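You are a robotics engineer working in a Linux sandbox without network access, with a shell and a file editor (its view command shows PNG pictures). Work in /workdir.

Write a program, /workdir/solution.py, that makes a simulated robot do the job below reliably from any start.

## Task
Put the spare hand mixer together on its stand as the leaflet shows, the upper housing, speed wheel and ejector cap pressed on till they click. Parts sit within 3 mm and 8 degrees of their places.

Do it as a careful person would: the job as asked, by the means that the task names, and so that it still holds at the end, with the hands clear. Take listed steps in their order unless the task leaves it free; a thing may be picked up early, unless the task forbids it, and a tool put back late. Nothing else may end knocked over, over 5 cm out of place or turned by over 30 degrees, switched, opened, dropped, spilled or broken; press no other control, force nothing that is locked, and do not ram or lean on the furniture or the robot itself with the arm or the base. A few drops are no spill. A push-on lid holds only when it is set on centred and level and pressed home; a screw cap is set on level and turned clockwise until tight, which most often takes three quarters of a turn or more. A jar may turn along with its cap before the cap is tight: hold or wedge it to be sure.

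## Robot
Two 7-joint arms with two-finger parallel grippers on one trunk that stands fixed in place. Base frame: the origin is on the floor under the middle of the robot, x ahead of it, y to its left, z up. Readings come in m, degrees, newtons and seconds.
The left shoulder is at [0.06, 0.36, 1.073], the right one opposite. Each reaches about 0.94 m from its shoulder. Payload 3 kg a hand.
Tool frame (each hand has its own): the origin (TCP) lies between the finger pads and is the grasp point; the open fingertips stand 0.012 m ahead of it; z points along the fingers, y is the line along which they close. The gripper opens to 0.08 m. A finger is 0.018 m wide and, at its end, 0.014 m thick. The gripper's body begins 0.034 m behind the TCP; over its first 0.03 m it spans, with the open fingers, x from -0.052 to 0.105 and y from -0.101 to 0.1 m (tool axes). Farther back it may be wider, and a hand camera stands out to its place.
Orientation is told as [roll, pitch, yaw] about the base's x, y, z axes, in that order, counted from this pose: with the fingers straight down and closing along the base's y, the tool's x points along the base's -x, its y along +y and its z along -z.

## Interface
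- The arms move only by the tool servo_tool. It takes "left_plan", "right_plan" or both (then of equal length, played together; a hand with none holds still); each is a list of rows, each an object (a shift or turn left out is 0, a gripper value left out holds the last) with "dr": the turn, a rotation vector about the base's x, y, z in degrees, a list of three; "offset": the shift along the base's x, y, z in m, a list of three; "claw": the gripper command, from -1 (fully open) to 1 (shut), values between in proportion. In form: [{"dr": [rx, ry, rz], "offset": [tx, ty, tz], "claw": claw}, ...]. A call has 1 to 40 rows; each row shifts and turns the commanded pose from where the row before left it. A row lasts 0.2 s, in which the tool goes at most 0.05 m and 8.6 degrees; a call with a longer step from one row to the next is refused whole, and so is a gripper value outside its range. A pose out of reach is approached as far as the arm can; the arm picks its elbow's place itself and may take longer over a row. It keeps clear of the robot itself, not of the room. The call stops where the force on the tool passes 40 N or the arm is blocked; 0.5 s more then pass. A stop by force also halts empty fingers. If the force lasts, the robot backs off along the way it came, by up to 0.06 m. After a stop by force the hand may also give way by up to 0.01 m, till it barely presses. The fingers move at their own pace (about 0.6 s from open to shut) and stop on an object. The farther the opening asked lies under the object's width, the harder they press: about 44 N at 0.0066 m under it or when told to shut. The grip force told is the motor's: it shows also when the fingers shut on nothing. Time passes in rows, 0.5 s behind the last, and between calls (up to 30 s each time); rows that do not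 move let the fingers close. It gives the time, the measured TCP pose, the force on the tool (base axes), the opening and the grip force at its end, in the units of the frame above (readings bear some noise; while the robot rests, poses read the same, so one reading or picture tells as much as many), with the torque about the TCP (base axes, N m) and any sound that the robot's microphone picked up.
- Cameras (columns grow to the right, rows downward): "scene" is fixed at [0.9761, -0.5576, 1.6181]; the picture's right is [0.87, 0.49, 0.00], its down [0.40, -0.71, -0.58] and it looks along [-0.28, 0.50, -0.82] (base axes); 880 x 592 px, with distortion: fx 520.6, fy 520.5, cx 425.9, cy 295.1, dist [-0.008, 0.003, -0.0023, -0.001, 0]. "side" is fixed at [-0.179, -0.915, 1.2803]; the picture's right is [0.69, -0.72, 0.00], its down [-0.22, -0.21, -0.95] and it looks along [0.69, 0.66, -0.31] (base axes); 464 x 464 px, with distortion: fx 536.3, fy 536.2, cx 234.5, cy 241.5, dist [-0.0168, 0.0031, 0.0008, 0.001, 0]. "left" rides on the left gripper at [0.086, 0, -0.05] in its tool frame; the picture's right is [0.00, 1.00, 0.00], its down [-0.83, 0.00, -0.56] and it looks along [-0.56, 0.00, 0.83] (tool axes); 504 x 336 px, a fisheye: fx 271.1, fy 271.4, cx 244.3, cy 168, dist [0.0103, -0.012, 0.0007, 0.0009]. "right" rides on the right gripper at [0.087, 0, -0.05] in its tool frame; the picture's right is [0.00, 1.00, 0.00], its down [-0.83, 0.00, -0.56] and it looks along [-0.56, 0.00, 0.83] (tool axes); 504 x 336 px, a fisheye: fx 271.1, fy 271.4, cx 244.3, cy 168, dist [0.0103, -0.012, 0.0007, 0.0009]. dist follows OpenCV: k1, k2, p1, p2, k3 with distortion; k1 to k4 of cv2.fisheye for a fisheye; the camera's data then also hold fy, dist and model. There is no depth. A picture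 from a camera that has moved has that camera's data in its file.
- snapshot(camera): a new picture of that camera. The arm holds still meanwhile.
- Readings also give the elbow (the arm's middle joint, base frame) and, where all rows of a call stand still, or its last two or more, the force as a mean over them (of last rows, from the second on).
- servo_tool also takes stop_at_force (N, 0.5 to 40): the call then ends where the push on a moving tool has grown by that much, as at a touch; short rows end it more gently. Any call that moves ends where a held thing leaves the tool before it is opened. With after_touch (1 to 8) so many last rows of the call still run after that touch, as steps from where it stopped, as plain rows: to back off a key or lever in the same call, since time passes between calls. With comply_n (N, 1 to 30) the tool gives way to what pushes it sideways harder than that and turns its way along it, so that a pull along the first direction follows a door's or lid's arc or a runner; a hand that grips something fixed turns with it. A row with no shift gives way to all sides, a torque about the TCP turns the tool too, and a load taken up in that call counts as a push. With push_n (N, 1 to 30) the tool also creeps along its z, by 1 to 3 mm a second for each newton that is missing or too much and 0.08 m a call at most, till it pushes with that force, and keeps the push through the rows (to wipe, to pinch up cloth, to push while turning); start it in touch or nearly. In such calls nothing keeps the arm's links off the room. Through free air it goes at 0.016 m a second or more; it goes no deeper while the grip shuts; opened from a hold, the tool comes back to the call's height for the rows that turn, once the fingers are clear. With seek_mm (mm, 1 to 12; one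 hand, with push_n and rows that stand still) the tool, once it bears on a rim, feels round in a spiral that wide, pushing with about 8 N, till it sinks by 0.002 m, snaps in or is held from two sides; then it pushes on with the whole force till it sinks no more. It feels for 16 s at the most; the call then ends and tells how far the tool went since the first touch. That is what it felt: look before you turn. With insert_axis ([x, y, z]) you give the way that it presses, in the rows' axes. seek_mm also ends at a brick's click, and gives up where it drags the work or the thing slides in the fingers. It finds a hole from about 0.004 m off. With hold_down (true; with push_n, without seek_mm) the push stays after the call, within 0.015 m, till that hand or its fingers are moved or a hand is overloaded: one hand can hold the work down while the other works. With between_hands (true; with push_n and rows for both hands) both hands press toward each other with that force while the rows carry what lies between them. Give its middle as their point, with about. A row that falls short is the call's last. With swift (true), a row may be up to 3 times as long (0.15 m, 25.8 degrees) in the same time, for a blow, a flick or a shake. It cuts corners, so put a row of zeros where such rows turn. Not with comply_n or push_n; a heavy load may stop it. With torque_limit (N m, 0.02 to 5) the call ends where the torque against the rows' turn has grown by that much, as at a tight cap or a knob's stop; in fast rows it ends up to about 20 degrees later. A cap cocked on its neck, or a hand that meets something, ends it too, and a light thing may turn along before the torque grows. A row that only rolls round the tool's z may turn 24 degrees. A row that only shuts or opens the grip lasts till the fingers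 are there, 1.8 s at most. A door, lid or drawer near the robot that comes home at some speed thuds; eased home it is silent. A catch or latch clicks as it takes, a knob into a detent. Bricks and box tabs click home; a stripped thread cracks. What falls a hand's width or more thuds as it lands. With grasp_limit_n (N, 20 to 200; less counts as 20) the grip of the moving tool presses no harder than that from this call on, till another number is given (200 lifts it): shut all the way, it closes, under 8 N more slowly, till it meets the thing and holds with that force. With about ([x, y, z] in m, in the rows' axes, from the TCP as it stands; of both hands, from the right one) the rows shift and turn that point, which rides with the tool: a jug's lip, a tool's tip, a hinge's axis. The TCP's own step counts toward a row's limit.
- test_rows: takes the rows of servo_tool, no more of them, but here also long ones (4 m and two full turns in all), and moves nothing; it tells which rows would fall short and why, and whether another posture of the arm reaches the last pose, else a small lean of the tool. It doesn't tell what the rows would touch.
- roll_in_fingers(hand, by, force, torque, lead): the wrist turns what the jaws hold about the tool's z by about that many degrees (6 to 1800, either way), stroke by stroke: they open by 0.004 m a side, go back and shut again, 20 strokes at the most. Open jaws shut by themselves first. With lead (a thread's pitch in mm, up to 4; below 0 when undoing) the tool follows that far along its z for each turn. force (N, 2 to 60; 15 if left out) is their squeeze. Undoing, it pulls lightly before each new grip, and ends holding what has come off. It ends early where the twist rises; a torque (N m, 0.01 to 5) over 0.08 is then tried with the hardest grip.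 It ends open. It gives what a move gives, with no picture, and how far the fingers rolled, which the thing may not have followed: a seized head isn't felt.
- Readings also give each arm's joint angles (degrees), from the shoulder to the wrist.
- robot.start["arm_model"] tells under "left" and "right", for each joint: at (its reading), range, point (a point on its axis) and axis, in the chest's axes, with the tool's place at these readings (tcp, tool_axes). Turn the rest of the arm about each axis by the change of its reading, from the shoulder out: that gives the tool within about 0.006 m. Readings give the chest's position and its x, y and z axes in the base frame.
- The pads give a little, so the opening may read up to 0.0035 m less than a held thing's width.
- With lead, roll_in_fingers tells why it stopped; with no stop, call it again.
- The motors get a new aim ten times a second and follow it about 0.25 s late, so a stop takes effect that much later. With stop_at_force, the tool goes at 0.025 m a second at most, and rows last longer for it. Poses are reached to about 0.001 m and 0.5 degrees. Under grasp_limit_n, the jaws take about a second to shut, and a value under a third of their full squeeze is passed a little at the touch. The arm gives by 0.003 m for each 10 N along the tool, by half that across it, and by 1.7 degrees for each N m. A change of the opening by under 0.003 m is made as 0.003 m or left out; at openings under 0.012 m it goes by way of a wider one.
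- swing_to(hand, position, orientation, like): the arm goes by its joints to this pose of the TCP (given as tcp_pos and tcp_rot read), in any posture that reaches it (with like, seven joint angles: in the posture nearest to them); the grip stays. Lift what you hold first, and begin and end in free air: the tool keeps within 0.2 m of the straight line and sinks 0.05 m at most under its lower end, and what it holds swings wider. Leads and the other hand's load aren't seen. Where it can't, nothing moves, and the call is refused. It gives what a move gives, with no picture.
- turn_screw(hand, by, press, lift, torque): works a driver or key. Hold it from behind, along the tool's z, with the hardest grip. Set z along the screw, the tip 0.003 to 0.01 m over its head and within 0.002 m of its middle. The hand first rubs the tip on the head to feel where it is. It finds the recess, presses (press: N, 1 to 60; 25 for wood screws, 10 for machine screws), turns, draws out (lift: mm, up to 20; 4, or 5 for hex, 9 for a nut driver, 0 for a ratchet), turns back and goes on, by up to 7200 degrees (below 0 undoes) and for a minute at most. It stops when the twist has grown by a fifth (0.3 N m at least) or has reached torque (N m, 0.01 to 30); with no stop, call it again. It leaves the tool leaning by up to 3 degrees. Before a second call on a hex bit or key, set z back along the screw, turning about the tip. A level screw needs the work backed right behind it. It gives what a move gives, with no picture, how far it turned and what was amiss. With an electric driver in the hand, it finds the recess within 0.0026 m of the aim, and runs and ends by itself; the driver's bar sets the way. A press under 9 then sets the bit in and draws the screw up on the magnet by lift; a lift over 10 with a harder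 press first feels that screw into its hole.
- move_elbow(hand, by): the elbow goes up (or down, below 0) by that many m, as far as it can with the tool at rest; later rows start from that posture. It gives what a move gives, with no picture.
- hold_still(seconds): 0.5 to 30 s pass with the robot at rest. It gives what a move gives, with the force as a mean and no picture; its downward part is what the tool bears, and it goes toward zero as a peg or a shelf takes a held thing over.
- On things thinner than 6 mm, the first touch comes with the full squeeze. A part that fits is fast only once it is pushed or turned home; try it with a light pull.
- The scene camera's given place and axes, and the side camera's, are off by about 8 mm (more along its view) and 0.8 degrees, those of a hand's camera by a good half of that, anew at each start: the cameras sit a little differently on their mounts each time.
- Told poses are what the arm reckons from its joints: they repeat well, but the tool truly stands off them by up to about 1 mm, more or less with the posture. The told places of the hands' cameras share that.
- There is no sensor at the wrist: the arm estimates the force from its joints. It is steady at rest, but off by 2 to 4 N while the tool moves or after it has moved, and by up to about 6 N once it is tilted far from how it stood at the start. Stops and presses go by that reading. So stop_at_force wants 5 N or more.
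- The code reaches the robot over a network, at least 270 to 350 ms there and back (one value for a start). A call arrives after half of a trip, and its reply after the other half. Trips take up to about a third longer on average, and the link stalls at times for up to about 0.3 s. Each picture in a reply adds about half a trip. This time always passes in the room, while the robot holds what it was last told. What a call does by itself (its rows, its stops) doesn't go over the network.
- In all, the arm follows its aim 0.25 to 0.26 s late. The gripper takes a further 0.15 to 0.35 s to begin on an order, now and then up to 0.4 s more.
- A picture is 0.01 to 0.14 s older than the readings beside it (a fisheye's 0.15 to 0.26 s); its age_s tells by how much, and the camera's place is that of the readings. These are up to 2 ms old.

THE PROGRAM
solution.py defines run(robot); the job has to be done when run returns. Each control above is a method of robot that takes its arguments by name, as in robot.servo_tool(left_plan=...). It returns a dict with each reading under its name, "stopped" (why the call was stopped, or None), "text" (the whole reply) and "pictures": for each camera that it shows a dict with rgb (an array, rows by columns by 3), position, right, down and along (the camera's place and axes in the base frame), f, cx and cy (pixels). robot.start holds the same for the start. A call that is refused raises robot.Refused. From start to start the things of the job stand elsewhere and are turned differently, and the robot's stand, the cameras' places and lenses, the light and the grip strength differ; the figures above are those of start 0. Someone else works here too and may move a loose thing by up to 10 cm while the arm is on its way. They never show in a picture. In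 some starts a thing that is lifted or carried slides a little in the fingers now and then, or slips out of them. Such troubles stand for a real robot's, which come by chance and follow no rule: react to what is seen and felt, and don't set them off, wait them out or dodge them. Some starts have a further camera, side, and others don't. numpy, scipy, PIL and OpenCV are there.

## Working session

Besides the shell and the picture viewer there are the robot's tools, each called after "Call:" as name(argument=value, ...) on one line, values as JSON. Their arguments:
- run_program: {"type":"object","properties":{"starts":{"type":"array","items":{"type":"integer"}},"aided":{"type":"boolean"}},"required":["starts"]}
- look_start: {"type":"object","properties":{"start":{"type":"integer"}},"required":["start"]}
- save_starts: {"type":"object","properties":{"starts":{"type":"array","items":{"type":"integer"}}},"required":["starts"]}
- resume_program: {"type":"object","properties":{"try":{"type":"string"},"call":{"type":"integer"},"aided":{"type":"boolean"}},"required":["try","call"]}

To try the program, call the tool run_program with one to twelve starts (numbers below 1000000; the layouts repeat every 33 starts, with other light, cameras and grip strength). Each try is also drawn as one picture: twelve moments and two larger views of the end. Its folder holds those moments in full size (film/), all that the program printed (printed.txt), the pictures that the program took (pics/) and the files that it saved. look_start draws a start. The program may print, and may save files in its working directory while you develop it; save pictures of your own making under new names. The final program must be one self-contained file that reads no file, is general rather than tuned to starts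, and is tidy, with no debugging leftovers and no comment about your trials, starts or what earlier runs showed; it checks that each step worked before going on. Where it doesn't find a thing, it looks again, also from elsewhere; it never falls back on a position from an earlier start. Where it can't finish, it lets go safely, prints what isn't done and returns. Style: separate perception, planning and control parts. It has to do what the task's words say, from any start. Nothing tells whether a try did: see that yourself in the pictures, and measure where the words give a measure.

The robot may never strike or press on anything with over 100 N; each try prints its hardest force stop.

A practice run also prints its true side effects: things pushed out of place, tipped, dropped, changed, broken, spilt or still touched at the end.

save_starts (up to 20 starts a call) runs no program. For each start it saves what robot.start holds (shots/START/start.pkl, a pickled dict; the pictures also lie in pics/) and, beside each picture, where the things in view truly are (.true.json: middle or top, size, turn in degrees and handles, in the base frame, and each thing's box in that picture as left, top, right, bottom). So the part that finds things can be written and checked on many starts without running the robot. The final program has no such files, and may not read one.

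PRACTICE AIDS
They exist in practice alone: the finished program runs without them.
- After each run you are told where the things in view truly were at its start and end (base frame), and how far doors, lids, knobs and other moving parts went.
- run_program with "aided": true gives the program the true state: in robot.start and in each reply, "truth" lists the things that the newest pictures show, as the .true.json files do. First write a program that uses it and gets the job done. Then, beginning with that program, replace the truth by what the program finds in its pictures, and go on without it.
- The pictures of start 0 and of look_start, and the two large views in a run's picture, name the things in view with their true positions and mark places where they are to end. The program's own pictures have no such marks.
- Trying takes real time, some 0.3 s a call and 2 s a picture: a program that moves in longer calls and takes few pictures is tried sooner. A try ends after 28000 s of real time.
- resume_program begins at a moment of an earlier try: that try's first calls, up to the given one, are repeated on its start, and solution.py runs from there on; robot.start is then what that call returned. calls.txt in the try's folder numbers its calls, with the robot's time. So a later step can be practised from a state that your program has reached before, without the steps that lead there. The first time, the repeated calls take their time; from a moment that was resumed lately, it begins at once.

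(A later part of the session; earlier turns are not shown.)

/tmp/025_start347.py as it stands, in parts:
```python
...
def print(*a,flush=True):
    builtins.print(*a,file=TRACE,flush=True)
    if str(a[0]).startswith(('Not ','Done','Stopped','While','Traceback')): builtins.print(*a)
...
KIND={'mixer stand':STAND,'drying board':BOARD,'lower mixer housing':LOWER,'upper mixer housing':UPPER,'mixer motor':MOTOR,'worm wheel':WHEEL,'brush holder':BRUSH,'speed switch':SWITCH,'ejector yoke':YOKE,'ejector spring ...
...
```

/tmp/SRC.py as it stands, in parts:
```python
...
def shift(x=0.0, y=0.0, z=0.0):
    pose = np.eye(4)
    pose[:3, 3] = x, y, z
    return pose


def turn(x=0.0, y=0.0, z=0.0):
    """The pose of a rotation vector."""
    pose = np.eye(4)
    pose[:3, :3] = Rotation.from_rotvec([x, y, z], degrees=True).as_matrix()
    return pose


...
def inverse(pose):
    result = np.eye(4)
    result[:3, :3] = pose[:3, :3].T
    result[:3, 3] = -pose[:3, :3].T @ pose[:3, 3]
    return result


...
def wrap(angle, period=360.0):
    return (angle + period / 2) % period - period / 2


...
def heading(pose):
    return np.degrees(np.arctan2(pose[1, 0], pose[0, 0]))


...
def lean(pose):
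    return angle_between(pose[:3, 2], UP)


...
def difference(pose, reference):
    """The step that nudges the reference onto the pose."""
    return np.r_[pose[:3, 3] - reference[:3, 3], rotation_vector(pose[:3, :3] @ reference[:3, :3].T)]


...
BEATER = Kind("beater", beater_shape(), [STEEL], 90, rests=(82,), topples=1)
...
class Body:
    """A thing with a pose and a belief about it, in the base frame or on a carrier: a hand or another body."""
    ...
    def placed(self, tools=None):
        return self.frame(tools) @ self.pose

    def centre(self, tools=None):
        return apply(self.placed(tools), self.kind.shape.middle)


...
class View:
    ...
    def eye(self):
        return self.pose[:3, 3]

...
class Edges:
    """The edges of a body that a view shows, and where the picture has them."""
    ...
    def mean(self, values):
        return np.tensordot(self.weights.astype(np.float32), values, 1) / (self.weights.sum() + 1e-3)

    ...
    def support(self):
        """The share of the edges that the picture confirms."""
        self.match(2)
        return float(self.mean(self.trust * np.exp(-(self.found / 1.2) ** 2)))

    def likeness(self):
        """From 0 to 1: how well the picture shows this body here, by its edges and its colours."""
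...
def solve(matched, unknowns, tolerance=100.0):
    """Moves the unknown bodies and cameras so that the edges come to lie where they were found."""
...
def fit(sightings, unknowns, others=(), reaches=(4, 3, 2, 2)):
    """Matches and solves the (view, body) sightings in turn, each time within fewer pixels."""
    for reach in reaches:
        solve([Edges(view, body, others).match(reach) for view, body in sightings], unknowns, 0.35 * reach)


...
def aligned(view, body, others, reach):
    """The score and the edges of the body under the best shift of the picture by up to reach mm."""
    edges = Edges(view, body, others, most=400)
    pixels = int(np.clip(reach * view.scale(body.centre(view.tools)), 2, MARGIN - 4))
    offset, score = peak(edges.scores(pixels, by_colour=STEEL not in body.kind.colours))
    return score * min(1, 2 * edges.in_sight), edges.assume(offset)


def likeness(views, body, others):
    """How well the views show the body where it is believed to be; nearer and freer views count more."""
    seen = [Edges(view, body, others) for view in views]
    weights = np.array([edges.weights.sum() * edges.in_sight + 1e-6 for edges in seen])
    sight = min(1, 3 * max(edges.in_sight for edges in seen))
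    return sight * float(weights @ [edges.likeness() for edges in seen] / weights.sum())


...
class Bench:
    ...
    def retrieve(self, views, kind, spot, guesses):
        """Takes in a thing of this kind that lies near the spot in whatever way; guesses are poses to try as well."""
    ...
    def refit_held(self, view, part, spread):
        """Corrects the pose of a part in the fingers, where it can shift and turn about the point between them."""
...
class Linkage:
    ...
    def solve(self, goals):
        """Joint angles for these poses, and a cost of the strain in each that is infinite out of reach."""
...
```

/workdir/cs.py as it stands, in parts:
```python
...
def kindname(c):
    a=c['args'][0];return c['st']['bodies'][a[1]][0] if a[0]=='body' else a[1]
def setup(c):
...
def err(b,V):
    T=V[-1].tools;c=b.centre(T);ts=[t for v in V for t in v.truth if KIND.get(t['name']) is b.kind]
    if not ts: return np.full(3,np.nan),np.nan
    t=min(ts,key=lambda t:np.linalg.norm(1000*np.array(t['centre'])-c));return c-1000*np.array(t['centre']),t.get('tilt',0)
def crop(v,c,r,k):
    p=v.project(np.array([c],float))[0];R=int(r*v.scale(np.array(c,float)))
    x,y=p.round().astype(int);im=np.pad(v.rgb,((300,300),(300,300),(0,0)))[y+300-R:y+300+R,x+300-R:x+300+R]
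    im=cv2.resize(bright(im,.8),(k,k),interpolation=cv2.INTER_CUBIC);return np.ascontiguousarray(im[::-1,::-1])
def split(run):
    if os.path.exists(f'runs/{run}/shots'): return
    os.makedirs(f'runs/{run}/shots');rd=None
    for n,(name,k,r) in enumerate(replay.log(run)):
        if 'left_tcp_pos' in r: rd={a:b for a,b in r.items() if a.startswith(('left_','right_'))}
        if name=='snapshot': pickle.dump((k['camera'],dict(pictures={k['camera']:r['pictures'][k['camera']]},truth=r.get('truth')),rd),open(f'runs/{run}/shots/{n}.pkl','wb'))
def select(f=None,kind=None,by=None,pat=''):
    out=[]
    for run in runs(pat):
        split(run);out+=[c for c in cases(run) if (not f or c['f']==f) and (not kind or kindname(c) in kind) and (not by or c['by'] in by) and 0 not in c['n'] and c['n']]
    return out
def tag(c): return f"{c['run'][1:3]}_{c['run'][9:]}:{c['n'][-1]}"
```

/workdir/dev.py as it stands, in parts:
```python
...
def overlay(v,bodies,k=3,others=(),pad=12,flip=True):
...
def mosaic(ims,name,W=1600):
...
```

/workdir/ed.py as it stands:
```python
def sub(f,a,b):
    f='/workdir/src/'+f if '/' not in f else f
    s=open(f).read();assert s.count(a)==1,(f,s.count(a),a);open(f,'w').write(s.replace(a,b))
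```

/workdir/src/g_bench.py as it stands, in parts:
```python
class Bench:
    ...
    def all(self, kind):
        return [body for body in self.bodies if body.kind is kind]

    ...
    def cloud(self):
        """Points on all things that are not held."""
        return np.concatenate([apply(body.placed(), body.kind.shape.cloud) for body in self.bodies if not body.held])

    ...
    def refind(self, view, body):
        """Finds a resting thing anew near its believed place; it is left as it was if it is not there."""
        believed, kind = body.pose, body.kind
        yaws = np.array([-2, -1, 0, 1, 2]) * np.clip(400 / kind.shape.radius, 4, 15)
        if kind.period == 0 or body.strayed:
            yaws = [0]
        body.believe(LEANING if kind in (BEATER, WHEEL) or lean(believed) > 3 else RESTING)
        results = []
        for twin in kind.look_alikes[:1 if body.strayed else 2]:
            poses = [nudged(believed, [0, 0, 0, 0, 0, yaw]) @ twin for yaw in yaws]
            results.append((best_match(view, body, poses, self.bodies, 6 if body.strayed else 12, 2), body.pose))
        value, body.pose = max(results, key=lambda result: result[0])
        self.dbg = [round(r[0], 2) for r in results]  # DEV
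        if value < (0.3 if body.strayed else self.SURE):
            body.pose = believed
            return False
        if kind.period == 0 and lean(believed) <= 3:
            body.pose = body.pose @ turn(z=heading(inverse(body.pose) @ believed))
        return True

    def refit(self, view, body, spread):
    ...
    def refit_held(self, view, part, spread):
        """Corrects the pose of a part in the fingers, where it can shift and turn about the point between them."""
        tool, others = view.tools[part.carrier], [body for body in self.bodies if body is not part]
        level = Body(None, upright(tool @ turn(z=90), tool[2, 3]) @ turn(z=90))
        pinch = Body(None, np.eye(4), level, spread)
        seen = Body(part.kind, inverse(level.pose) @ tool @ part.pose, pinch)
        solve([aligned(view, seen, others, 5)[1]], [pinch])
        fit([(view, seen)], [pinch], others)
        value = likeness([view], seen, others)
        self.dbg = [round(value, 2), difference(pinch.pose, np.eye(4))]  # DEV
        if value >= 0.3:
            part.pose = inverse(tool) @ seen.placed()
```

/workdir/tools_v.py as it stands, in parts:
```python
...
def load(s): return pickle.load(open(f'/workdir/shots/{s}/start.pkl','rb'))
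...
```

```bash
cd /workdir && export OMP_NUM_THREADS=1 OPENBLAS_NUM_THREADS=1; cat /tmp/mkcases.log | wc -l; cat > ev.py <<'E'
"""ev.py FUNCTION [by] [kinds]: errors of single-view fits"""
from cs import *
from multiprocessing import Pool
def one(c):
    bench,V,A=setup(c);b=A[0];e0,_=err(b,V);bench.dbg=[0.]
    if c['f']=='refit_held':
        if hasattr(bench,'held_test'): bench.held_test(V[0],*A)
        else: bench.refit_held(V[0],*A)
    else: getattr(bench,c['f'])(V[0],*A)
    e,t=err(b,V);return kindname(c),tag(c),e0,e,max(bench.dbg) if c['f']=='refind' else bench.dbg[0],b.strayed
if __name__=='__main__':
    f=sys.argv[1];by=sys.argv[2].split(',') if len(sys.argv)>2 and sys.argv[2] else None;kinds=sys.argv[3].split(',') if len(sys.argv)>3 else None
    C=select(f,kinds,by,'025');R=Pool(2).map(one,C)
    for k in dict.fromkeys(r[0] for r in R):
        r=[x for x in R if x[0]==k and np.isfinite(x[3][0]) and np.linalg.norm(x[2])<15]
        if not r: continue
        E=np.array([x[3] for x in r]);E0=np.array([x[2] for x in r]);v=np.array([x[4] for x in r]);v=v[v>0] if (v>0).any() else v
        print(f'{k:15s} n{len(r):3d} before',np.sqrt((E0**2).mean(0)).round(1),'after',np.sqrt((E**2).mean(0)).round(1),'mean',E.mean(0).round(1),'like %.2f/%.2f'%(v.min(),np.median(v)),*[f'{x[1]}{x[3].round(1)}' for x in r if np.linalg.norm(x[3])>3.2][:4])
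E
time python ev.py refit_held fetch; time python ev.py refit_held seat;  python ev.py refit seat,inspect; python ev.py refit confirm
```

```text
16
lower housing   n 13 before [1.1 1.7 0.4] after [1.1 1.4 0.6] mean [ 0.2 -0.2  0.1] like 0.45/0.52 25_331:17[ 2.4 -2.1 -0.6]
motor           n 13 before [1.  2.2 0.3] after [1.1 1.6 0.4] mean [ 0.3  0.7 -0.2] like 0.59/0.67
worm wheel      n 26 before [1.2 0.9 0.5] after [0.9 0.8 0.4] mean [ 0.3  0.2 -0.1] like 0.15/0.59
brush holder    n 25 before [1.1 2.1 0.3] after [1.  1.4 0.4] mean [ 0.2  0.5 -0.1] like 0.66/0.76
speed switch    n 13 before [1.3 2.1 0.7] after [1.2 1.7 0.9] mean [-0.1  1.2 -0.8] like 0.64/0.70 25_342:127[ 1.2  3.3 -0.9]
ejector yoke    n 14 before [2.  1.1 0.9] after [1.8 0.9 0.8] mean [ 0.2 -0.1  0.3] like 0.42/0.72 25_346:199[-3.5 -0.4  2. ] 25_346:223[-3.5 -1.9  1.9]
ejector spring  n 20 before [2. 1. 1.] after [3.6 1.  1.2] mean [ 1.5 -0.2 -0.4] like 0.30/0.44 25_334:217[ 3.3 -2.  -0.5] 25_337:177[ 5.7 -0.7 -0.4] 25_339:189[ 6.1 -0.1 -0.1] 25_339:266[ 6.2 -1.   0.7]
upper housing   n  9 before [1.2 2.2 0.8] after [1.  1.4 0.6] mean [ 0.5  0.8 -0.3] like 0.43/0.78
ejector cap     n  9 before [1.4 0.6 0.4] after [2.  0.8 0.4] mean [ 1.7  0.1 -0.2] like 0.46/0.75 25_347:306[4.2 0.8 0.4]
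speed wheel     n  8 before [1.6 0.8 0.3] after [1.7 0.8 0.2] mean [ 1.5  0.1 -0.1] like 0.54/0.76
lower housing   n 12 before [1.1 1.3 0.6] after [1.1 1.3 0.5] mean [ 0.2 -0.2 -0.1] like 0.44/0.53
motor           n 12 before [1.1 1.6 0.6] after [1.1 1.6 0.5] mean [-0.2  0.8 -0. ] like 0.51/0.56
worm wheel      n 24 before [0.9 0.5 0.7] after [0.8 0.5 0.5] mean [0.4 0.1 0.2] like 0.52/0.64
brush holder    n 24 before [1.  1.4 0.4] after [1.  1.4 0.4] mean [ 0.   0.7 -0. ] like 0.51/0.69
speed switch    n 13 before [1.  2.  0.6] after [1.1 1.9 1.5] mean [-0.1  1.4 -0. ] like 0.34/0.45 25_330:127[-1.5  1.3  3.8] 25_342:130[0.6 3.2 0.5] 25_346:134[-2.3  0.6 -3.2]
ejector yoke    n 12 before [1.7 0.9 0.4] after [1.6 0.9 0.5] mean [-1.  -0.1  0.2] like 0.56/0.65
ejector spring  n 15 before [3.4 1.8 0.7] after [3.4 1.8 1.5] mean [ 1.3 -0.8 -1. ] like 0.43/0.60 25_334:220[ 3.8 -1.8 -1.1] 25_337:180[ 5.  -3.  -1.4] 25_339:192[ 5.3 -3.4 -0.9] 25_339:270[-4.1  0.1 -3.7]
upper housing   n  8 before [0.8 1.5 0.6] after [0.8 1.4 0.8] mean [0.3 1.  0.5] like 0.67/0.75
ejector cap     n  8 before [2.  1.7 0.5] after [1.9 1.7 0.5] mean [-1.   1.  -0.1] like 0.52/0.81 25_347:309[0.1 3.6 0.2]
speed wheel     n  8 before [0.7 2.2 0.3] after [0.7 2.1 0.4] mean [0.3 1.9 0.1] like 0.69/0.88
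beater          n 16 before [0.9 2.1 2.3] after [0.9 1.3 1.3] mean [ 0.  -1.2 -0.9] like 0.26/0.52 25_341:324[-0.9 -1.7 -3.3]
stand           n 39 before [1.1 1.2 0.3] after [1.4 1.2 0.3] mean [ 0.7 -0.6  0.3] like 0.35/0.51 25_331:28[ 2.3 -3.2  0.3] 25_342:316[3.6 0.1 0.3]
lower housing   n181 before [1.2 1.2 0.2] after [1.2 1.1 0.2] mean [ 0.   0.4 -0.1] like 0.36/0.55 25_344:156[-3.3  0.4 -0.1]
ejector yoke    n 26 before [1.7 0.9 0.1] after [1.1 1.  0.1] mean [ 0.1 -0.3 -0.1] like 0.47/0.62
upper housing   n 40 before [1.3 1.6 1. ] after [1.4 1.9 1. ] mean [-0.4  1.3 -1. ] like 0.47/0.65 25_341:220[-2.9  1.6 -0.9] 25_341:252[ 0.6  3.2 -0.9] 25_345:296[-2.5  1.9 -1.1] 25_347:309[-0.   3.4 -0.8]
ejector cap     n  8 before [1.8 1.8 0.6] after [1.8 2.  0.6] mean [-1.1  1.1 -0.6] like 0.54/0.89 25_341:242[-2.7  2.1 -0.5] 25_347:320[ 0.8  4.7 -0.4]
speed wheel     n  8 before [0.9 2.  0.6] after [0.9 2.2 0.6] mean [ 0.1  1.8 -0.6] like 0.76/0.86
lower housing   n 12 before [0.9 1.4 0.1] after [1.1 1.3 0.6] mean [ 0.3 -0.1 -0.4] like 0.47/0.54
motor           n 24 before [1.5 1.1 0.1] after [1.1 1.1 0.7] mean [ 0.5  0.4 -0.5] like 0.49/0.60
worm wheel      n 43 before [1.1 0.7 0.2] after [0.9 0.6 0.3] mean [ 0.6 -0.1 -0.2] like 0.45/0.68
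brush holder    n 48 before [1.2 1.1 0.1] after [1.  1.1 0.3] mean [ 0.2  0.2 -0.2] like 0.25/0.58
speed switch    n 24 before [1.2 1.3 0.4] after [1.1 1.3 0.3] mean [ 0.4 -0.2  0.2] like 0.40/0.55
ejector yoke    n 24 before [1.6 1.1 0.1] after [1.6 0.9 0.4] mean [-0.1  0.1 -0.3] like 0.60/0.68 25_345:161[-2.8  1.6 -0.3] 25_346:163[-3.2 -1.7 -0.9]
ejector spring  n 23 before [2.8 2.3 0.8] after [2.5 1.3 1.1] mean [ 1.4  0.1 -1.1] like 0.52/0.69 25_344:230[ 6.3 -3.4 -1.8] 25_345:185[ 7.  -3.7 -1.6] 25_345:262[-2.6  1.9 -1. ]
beater          n 25 before [2.  1.7 0.2] after [1.9 1.5 0.8] mean [ 0.7 -0.7 -0.4] like 0.36/0.57 25_334:351[ 0.  -4.1 -0.4] 25_342:316[ 3.5 -0.4  0.4] 25_347:407[ 3.7  1.1 -0.3] 25_347:407[ 5.1 -0.1 -0.4]
real	0m21.019s
user	0m18.584s
sys	0m1.820s

real	0m24.524s
user	0m21.447s
sys	0m1.788s
```

```bash
cd /workdir && export OMP_NUM_THREADS=1 OPENBLAS_NUM_THREADS=1; cat /tmp/mkcases.log | wc -l; cat > u6.py <<'E'
from cs import *
ims=[]
C=select('refit_held',['speed switch'],['seat'],'025')
for c in [c for c in C if tag(c) in('25_330:127','25_346:134')]+C[2:4]:
    bench,V,A=setup(c);b=A[0];v=V[0];p=b.pose
    ims.append(crop(v,b.centre(v.tools),30,400));o=overlay(v,[b],4);ims.append(cv2.resize(o,(400,400)))
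    out=[]
    for z in range(-5,6):
        b.pose=shift(z=-z)@p;out.append('%.2f'%likeness(V,b,bench.bodies))
    print(tag(c),*out)
mosaic(ims,'a',1600)
E
python u6.py
```

```text
17
25_330:127 0.32 0.33 0.39 0.33 0.44 0.52 0.42 0.28 0.33 0.31 0.44
25_346:134 0.28 0.35 0.24 0.32 0.34 0.39 0.28 0.27 0.27 0.27 0.25
25_331:210 0.31 0.38 0.28 0.33 0.41 0.54 0.41 0.25 0.37 0.38 0.37
25_334:176 0.22 0.24 0.34 0.26 0.35 0.47 0.28 0.34 0.18 0.35 0.28
```

View /workdir/view/a.png

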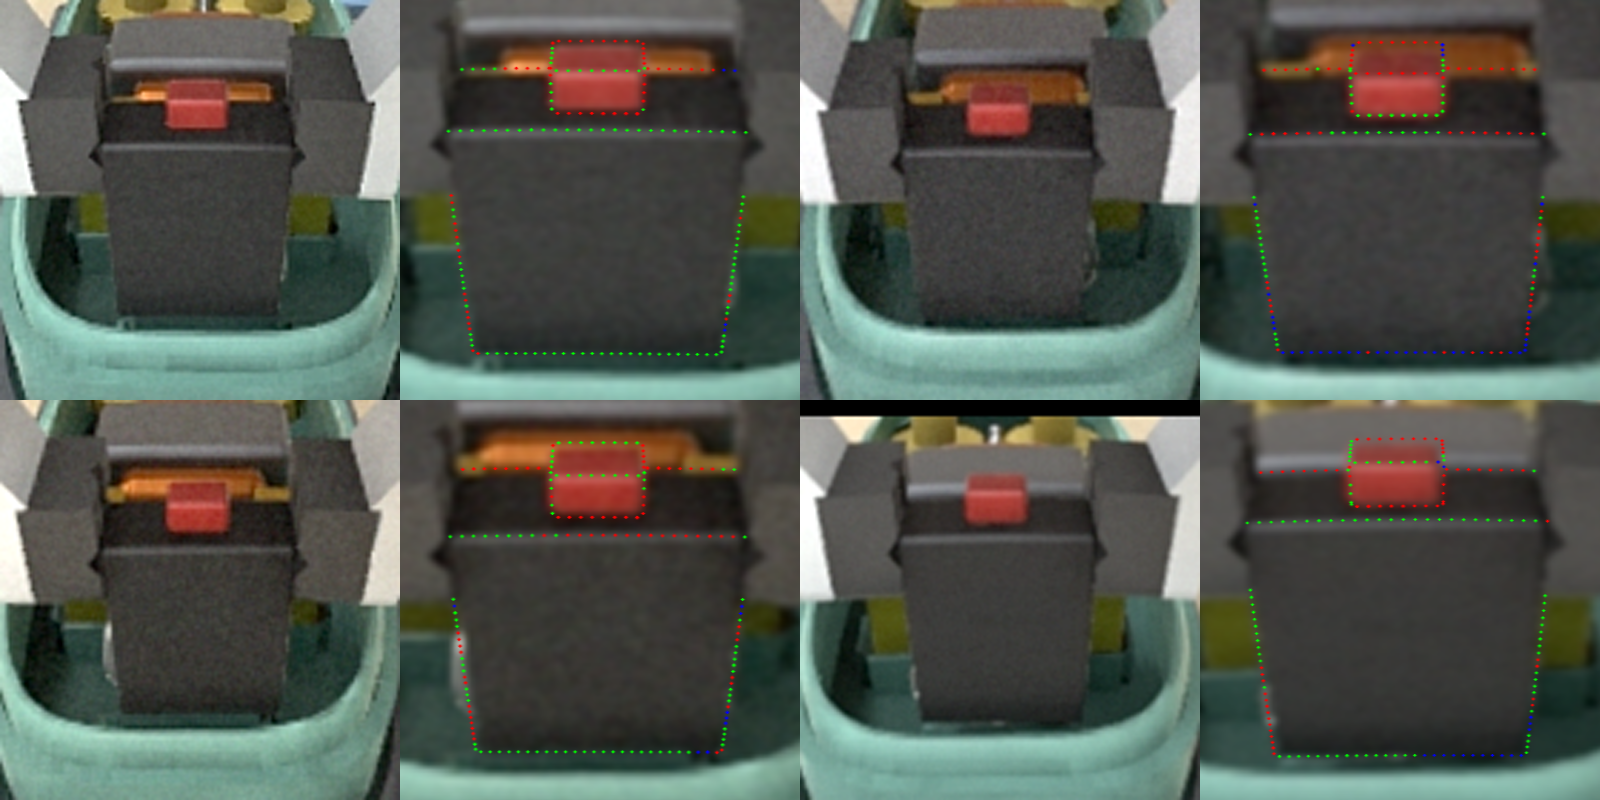

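```bash
cd /workdir && export OMP_NUM_THREADS=1 OPENBLAS_NUM_THREADS=1; mkdir -p old/v25 && cp src/* old/v25/; python - <<'E'
from ed import sub
sub('g_bench.py','''        pinch = Body(None, np.eye(4), level, spread)
        seen = Body(part.kind, inverse(level.pose) @ tool @ part.pose, pinch)
        solve([aligned(view, seen, others, 5)[1]], [pinch])
        fit([(view, seen)], [pinch], others)
        value = likeness([view], seen, others)
        self.dbg = [round(value, 2), difference(pinch.pose, np.eye(4))]  # DEV
        if value >= 0.3:
            part.pose = inverse(tool) @ seen.placed()''','''        results = []
        for slid in (False, True):
            pinch = Body(None, np.eye(4), level, spread)
            seen = Body(part.kind, inverse(level.pose) @ tool @ part.pose, pinch)
            if slid:
                solve([aligned(view, seen, others, 5)[1]], [pinch])
            fit([(view, seen)], [pinch], others)
            surprise = np.sum((difference(pinch.pose, np.eye(4)) / spread) ** 2)
            results.append((likeness([view], seen, others) - 0.04 * slid - 0.015 * surprise, seen))
        value, seen = max(results, key=lambda result: result[0])
        self.dbg = [round(value, 2), difference(seen.carrier.pose, np.eye(4))]  # DEV
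        if value >= 0.25:
            part.pose = inverse(tool) @ seen.placed()''')
E
cat /tmp/mkcases.log | wc -l; cat > oracle.py <<'E'
"""the true pose in each retrieve case, by fitting near the truth"""
from cs import *
from multiprocessing import Pool
def box_centre(kind,R): P=kind.shape.cloud@R[:3,:3].T;return (P.min(0)+P.max(0))/2
def one(c):
    bench,V,(kind,spot,guesses)=setup(c)
    ts=[t for v in V for t in v.truth if KIND.get(t['name']) is kind and np.linalg.norm(1000*np.array(t['centre'])-spot)<kind.shape.radius*1.2+8 and all(np.linalg.norm(1000*np.array(t['centre'])-b.centre())>8 for b in bench.all(kind))]
    if not ts: return tag(c),None
    t=ts[-1];tilt=t.get('tilt',0);C=1000*np.array(t['centre']);R=[]
    for d in range(0,360,15 if tilt else 360):
        for s in range(0,max(kind.period,1),15):
            P=turn(z=d)@turn(y=tilt)@turn(z=s) if tilt else turn(z=t['yaw'])
            if tilt and kind.period and min(abs(wrap(heading(P@q)-t['yaw'])) for q in kind.spins)>25 and abs(P[2,0])<.85: continue
            P[:3,3]=C-box_centre(kind,P);b=Body(kind,P,spread=(2,2,2,6,6,6));R.append((sum(aligned(v,b,bench.bodies,3)[0] for v in V),P))
            if not tilt: break
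    out=[]
    for _,P in sorted(R,key=lambda r:-r[0])[:14]:
        b=Body(kind,P,spread=(2,2,2,6,6,6));fit([(v,b) for v in V],[b],bench.bodies,(4,3,2,2))
        if abs(lean(b.pose)-tilt)<12: out.append((likeness(V,b,bench.bodies),b.pose))
    return tag(c),(*max(out,key=lambda r:r[0]),tilt) if out else None
if __name__=='__main__':
    O=pickle.load(open('states/oracle.pkl','rb')) if os.path.exists('states/oracle.pkl') else {}
    C=[c for c in select('retrieve') if tag(c) not in O]
    for c,(k,r) in zip(C,Pool(2).map(one,C,1)):
        O[k]=r;print(k,kindname(c),'-' if r is None else '%.2f tilt %d/%d'%(r[0],lean(r[1]),r[2]),end=' | ')
    pickle.dump(O,open('states/oracle.pkl','wb'))
E
sleep 200; cat /tmp/mkcases.log | wc -l; python ev.py refit_held fetch,seat "speed switch,ejector spring,beater,worm wheel"
```

```text
18
22
worm wheel      n 50 before [1.1 0.7 0.6] after [0.8 0.6 0.5] mean [0.3 0.1 0. ] like 0.15/0.59
speed switch    n 26 before [1.2 2.1 0.6] after [1.2 1.8 0.8] mean [-0.1  1.3 -0.5] like 0.35/0.58 25_342:127[ 1.2  3.3 -0.9] 25_342:130[0.6 3.2 0.5]
ejector spring  n 35 before [2.7 1.4 0.9] after [2.7 1.5 1. ] mean [ 0.5 -0.6 -0.6] like 0.26/0.46 25_334:217[ 3.3 -2.  -0.5] 25_334:220[ 3.7 -1.8 -1. ] 25_337:180[ 5.  -3.  -1.4] 25_339:192[ 5.3 -3.4 -0.9]
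beater          n 16 before [0.9 2.1 2.3] after [0.9 1.3 1.4] mean [ 0.  -1.1 -0.9] like 0.26/0.46 25_341:324[-0.7 -1.3 -3.2]
```

```bash
cd /workdir && export OMP_NUM_THREADS=1 OPENBLAS_NUM_THREADS=1; time python oracle.py
```

```text
22_123:131 brush holder 0.89 tilt 0/0 | 22_123:206 ejector spring 0.60 tilt 93/90 | 22_123:225 ejector spring 0.60 tilt 91/90 | 24_200:36 beater - | 24_200:43 beater 0.54 tilt 1/2 | 24_200:139 beater 0.40 tilt 82/82 | 24_200:180 beater 0.40 tilt 81/82 | 24_200:190 beater - | 24_200:196 beater - | 24_200:239 beater 0.41 tilt 80/82 | 24_200:280 beater 0.44 tilt 80/82 | 24_201:34 beater 0.49 tilt 84/85 | 24_201:77 beater 0.41 tilt 82/82 | 24_201:98 beater 0.41 tilt 81/82 | 24_201:119 beater 0.49 tilt 80/82 | 24_201:140 beater 0.48 tilt 80/82 | 24_202:29 ejector spring 0.40 tilt 0/0 | 24_202:33 ejector spring - | 24_202:47 ejector spring 0.44 tilt 1/0 | 24_202:72 lower housing 0.40 tilt 1/0 | 24_202:91 lower housing - | 24_203:43 motor 0.49 tilt 66/66 | 24_203:55 motor 0.48 tilt 68/66 | 24_204:46 worm wheel 0.54 tilt 46/47 | 24_204:74 worm wheel 0.57 tilt 1/0 | 24_204:115 worm wheel 0.63 tilt 47/47 | 24_204:161 ejector yoke 0.62 tilt 2/0 | 24_205:48 brush holder 0.82 tilt 0/0 | 24_205:81 speed switch 0.38 tilt 93/93 | 24_205:93 speed switch - | 24_205:99 speed switch 0.40 tilt 93/93 | 24_205:105 speed switch 0.37 tilt 94/93 | 24_205:117 speed switch - | 24_205:123 speed switch - | 24_205:129 speed switch - | 24_206:54 upper housing 0.59 tilt 0/0 | 24_206:92 ejector cap 0.70 tilt 0/0 | 24_206:134 speed wheel 0.55 tilt 88/90 | 24_206:154 speed wheel 0.55 tilt 177/180 | 24_206:231 speed wheel 0.71 tilt 179/180 | 24_207:73 ejector cap 0.82 tilt 3/0 | 24_207:115 speed wheel 0.66 tilt 179/180 | 24_207:190 speed wheel - | 24_208:69 worm wheel 0.57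 tilt 113/115 | 24_208:92 worm wheel 0.46 tilt 45/47 | 24_208:163 ejector spring 0.45 tilt 1/0 | 24_208:177 ejector spring 0.50 tilt 1/0 | 24_208:191 ejector spring 0.47 tilt 0/0 | 25_330:207 speed switch 0.54 tilt 0/0 | 25_331:51 motor 0.38 tilt 1/0 | 25_331:116 worm wheel 0.60 tilt 47/47 | 25_331:137 worm wheel 0.50 tilt 1/0 | 25_334:148 brush holder 0.74 tilt 0/0 | 25_337:245 ejector spring 0.47 tilt 3/0 | 25_339:21 lower housing 0.60 tilt 0/0 | 25_339:259 ejector spring 0.57 tilt 4/0 | 25_340:238 ejector spring 0.60 tilt 4/0 | 25_340:267 ejector spring 0.62 tilt 90/90 | 25_340:288 ejector spring 0.54 tilt 176/180 | 25_340:317 ejector yoke 0.49 tilt 2/0 | 25_340:325 speed switch 0.45 tilt 0/0 | 25_340:469 beater 0.49 tilt 2/3 | 25_340:482 beater 0.55 tilt 3/3 | 25_340:488 beater 0.54 tilt 2/3 | 25_340:492 beater - | 25_340:494 beater - | 25_340:496 beater - | 25_340:498 beater - | 25_340:500 beater - | 25_340:502 beater - | 25_340:504 beater - | 25_340:506 beater - | 25_344:237 ejector spring 0.62 tilt 3/0 | 25_344:253 ejector spring 0.60 tilt 92/91 | 25_344:270 ejector spring 0.60 tilt 93/91 | 25_344:276 ejector spring - | 25_345:192 ejector spring 0.54 tilt 2/0 | 25_345:216 ejector spring 0.46 tilt 88/90 | 25_345:236 ejector spring 0.47 tilt 175/180 | 25_346:193 ejector yoke 0.52 tilt 1/0 | 25_346:214 ejector yoke 0.70 tilt 1/0 | 25_347:40 lower housing 0.42 tilt 1/0 | 25_347:260 upper housing 0.76 tilt 0/0 | 25_347:300 ejector cap 0.82 tilt 0/0 | 
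real	0m55.960s
user	1m47.686s
sys	0m0.918s
```

```bash
cd /workdir && export OMP_NUM_THREADS=1 OPENBLAS_NUM_THREADS=1; cat > u7.py <<'E'
from cs import *
O=pickle.load(open('states/oracle.pkl','rb'));ims=[]
C={tag(c):c for c in select('retrieve')}
for k in ('25_340:492','25_340:469','24_200:180','25_345:192'):
    bench,V,(kind,spot,g)=setup(C[k])
    b=Body(kind,O[k][1]) if O[k] else bench.retrieve(V,kind,spot,g)
    for v in V:
        o=overlay(v,[b],3 if kind is BEATER else 8,bench.bodies,pad=10);f=min(400/o.shape[0],400/o.shape[1]);ims.append(cv2.resize(o,None,fx=f,fy=f,interpolation=cv2.INTER_AREA));print(k,'%.2f %.2f'%(Edges(v,b,bench.bodies).in_sight,Edges(v,b,bench.bodies).support()),end=' ')
mosaic(ims,'a',1500)
E
python u7.py
```

```text
25_340:492 1.00 0.56 25_340:492 1.00 0.42 25_340:469 0.86 0.47 25_340:469 0.85 0.47 25_340:469 0.89 0.56 24_200:180 1.00 0.39 24_200:180 1.00 0.45 24_200:180 1.00 0.35 25_345:192 1.00 0.58 25_345:192 1.00 0.54 25_345:192 1.00 0.52 
```

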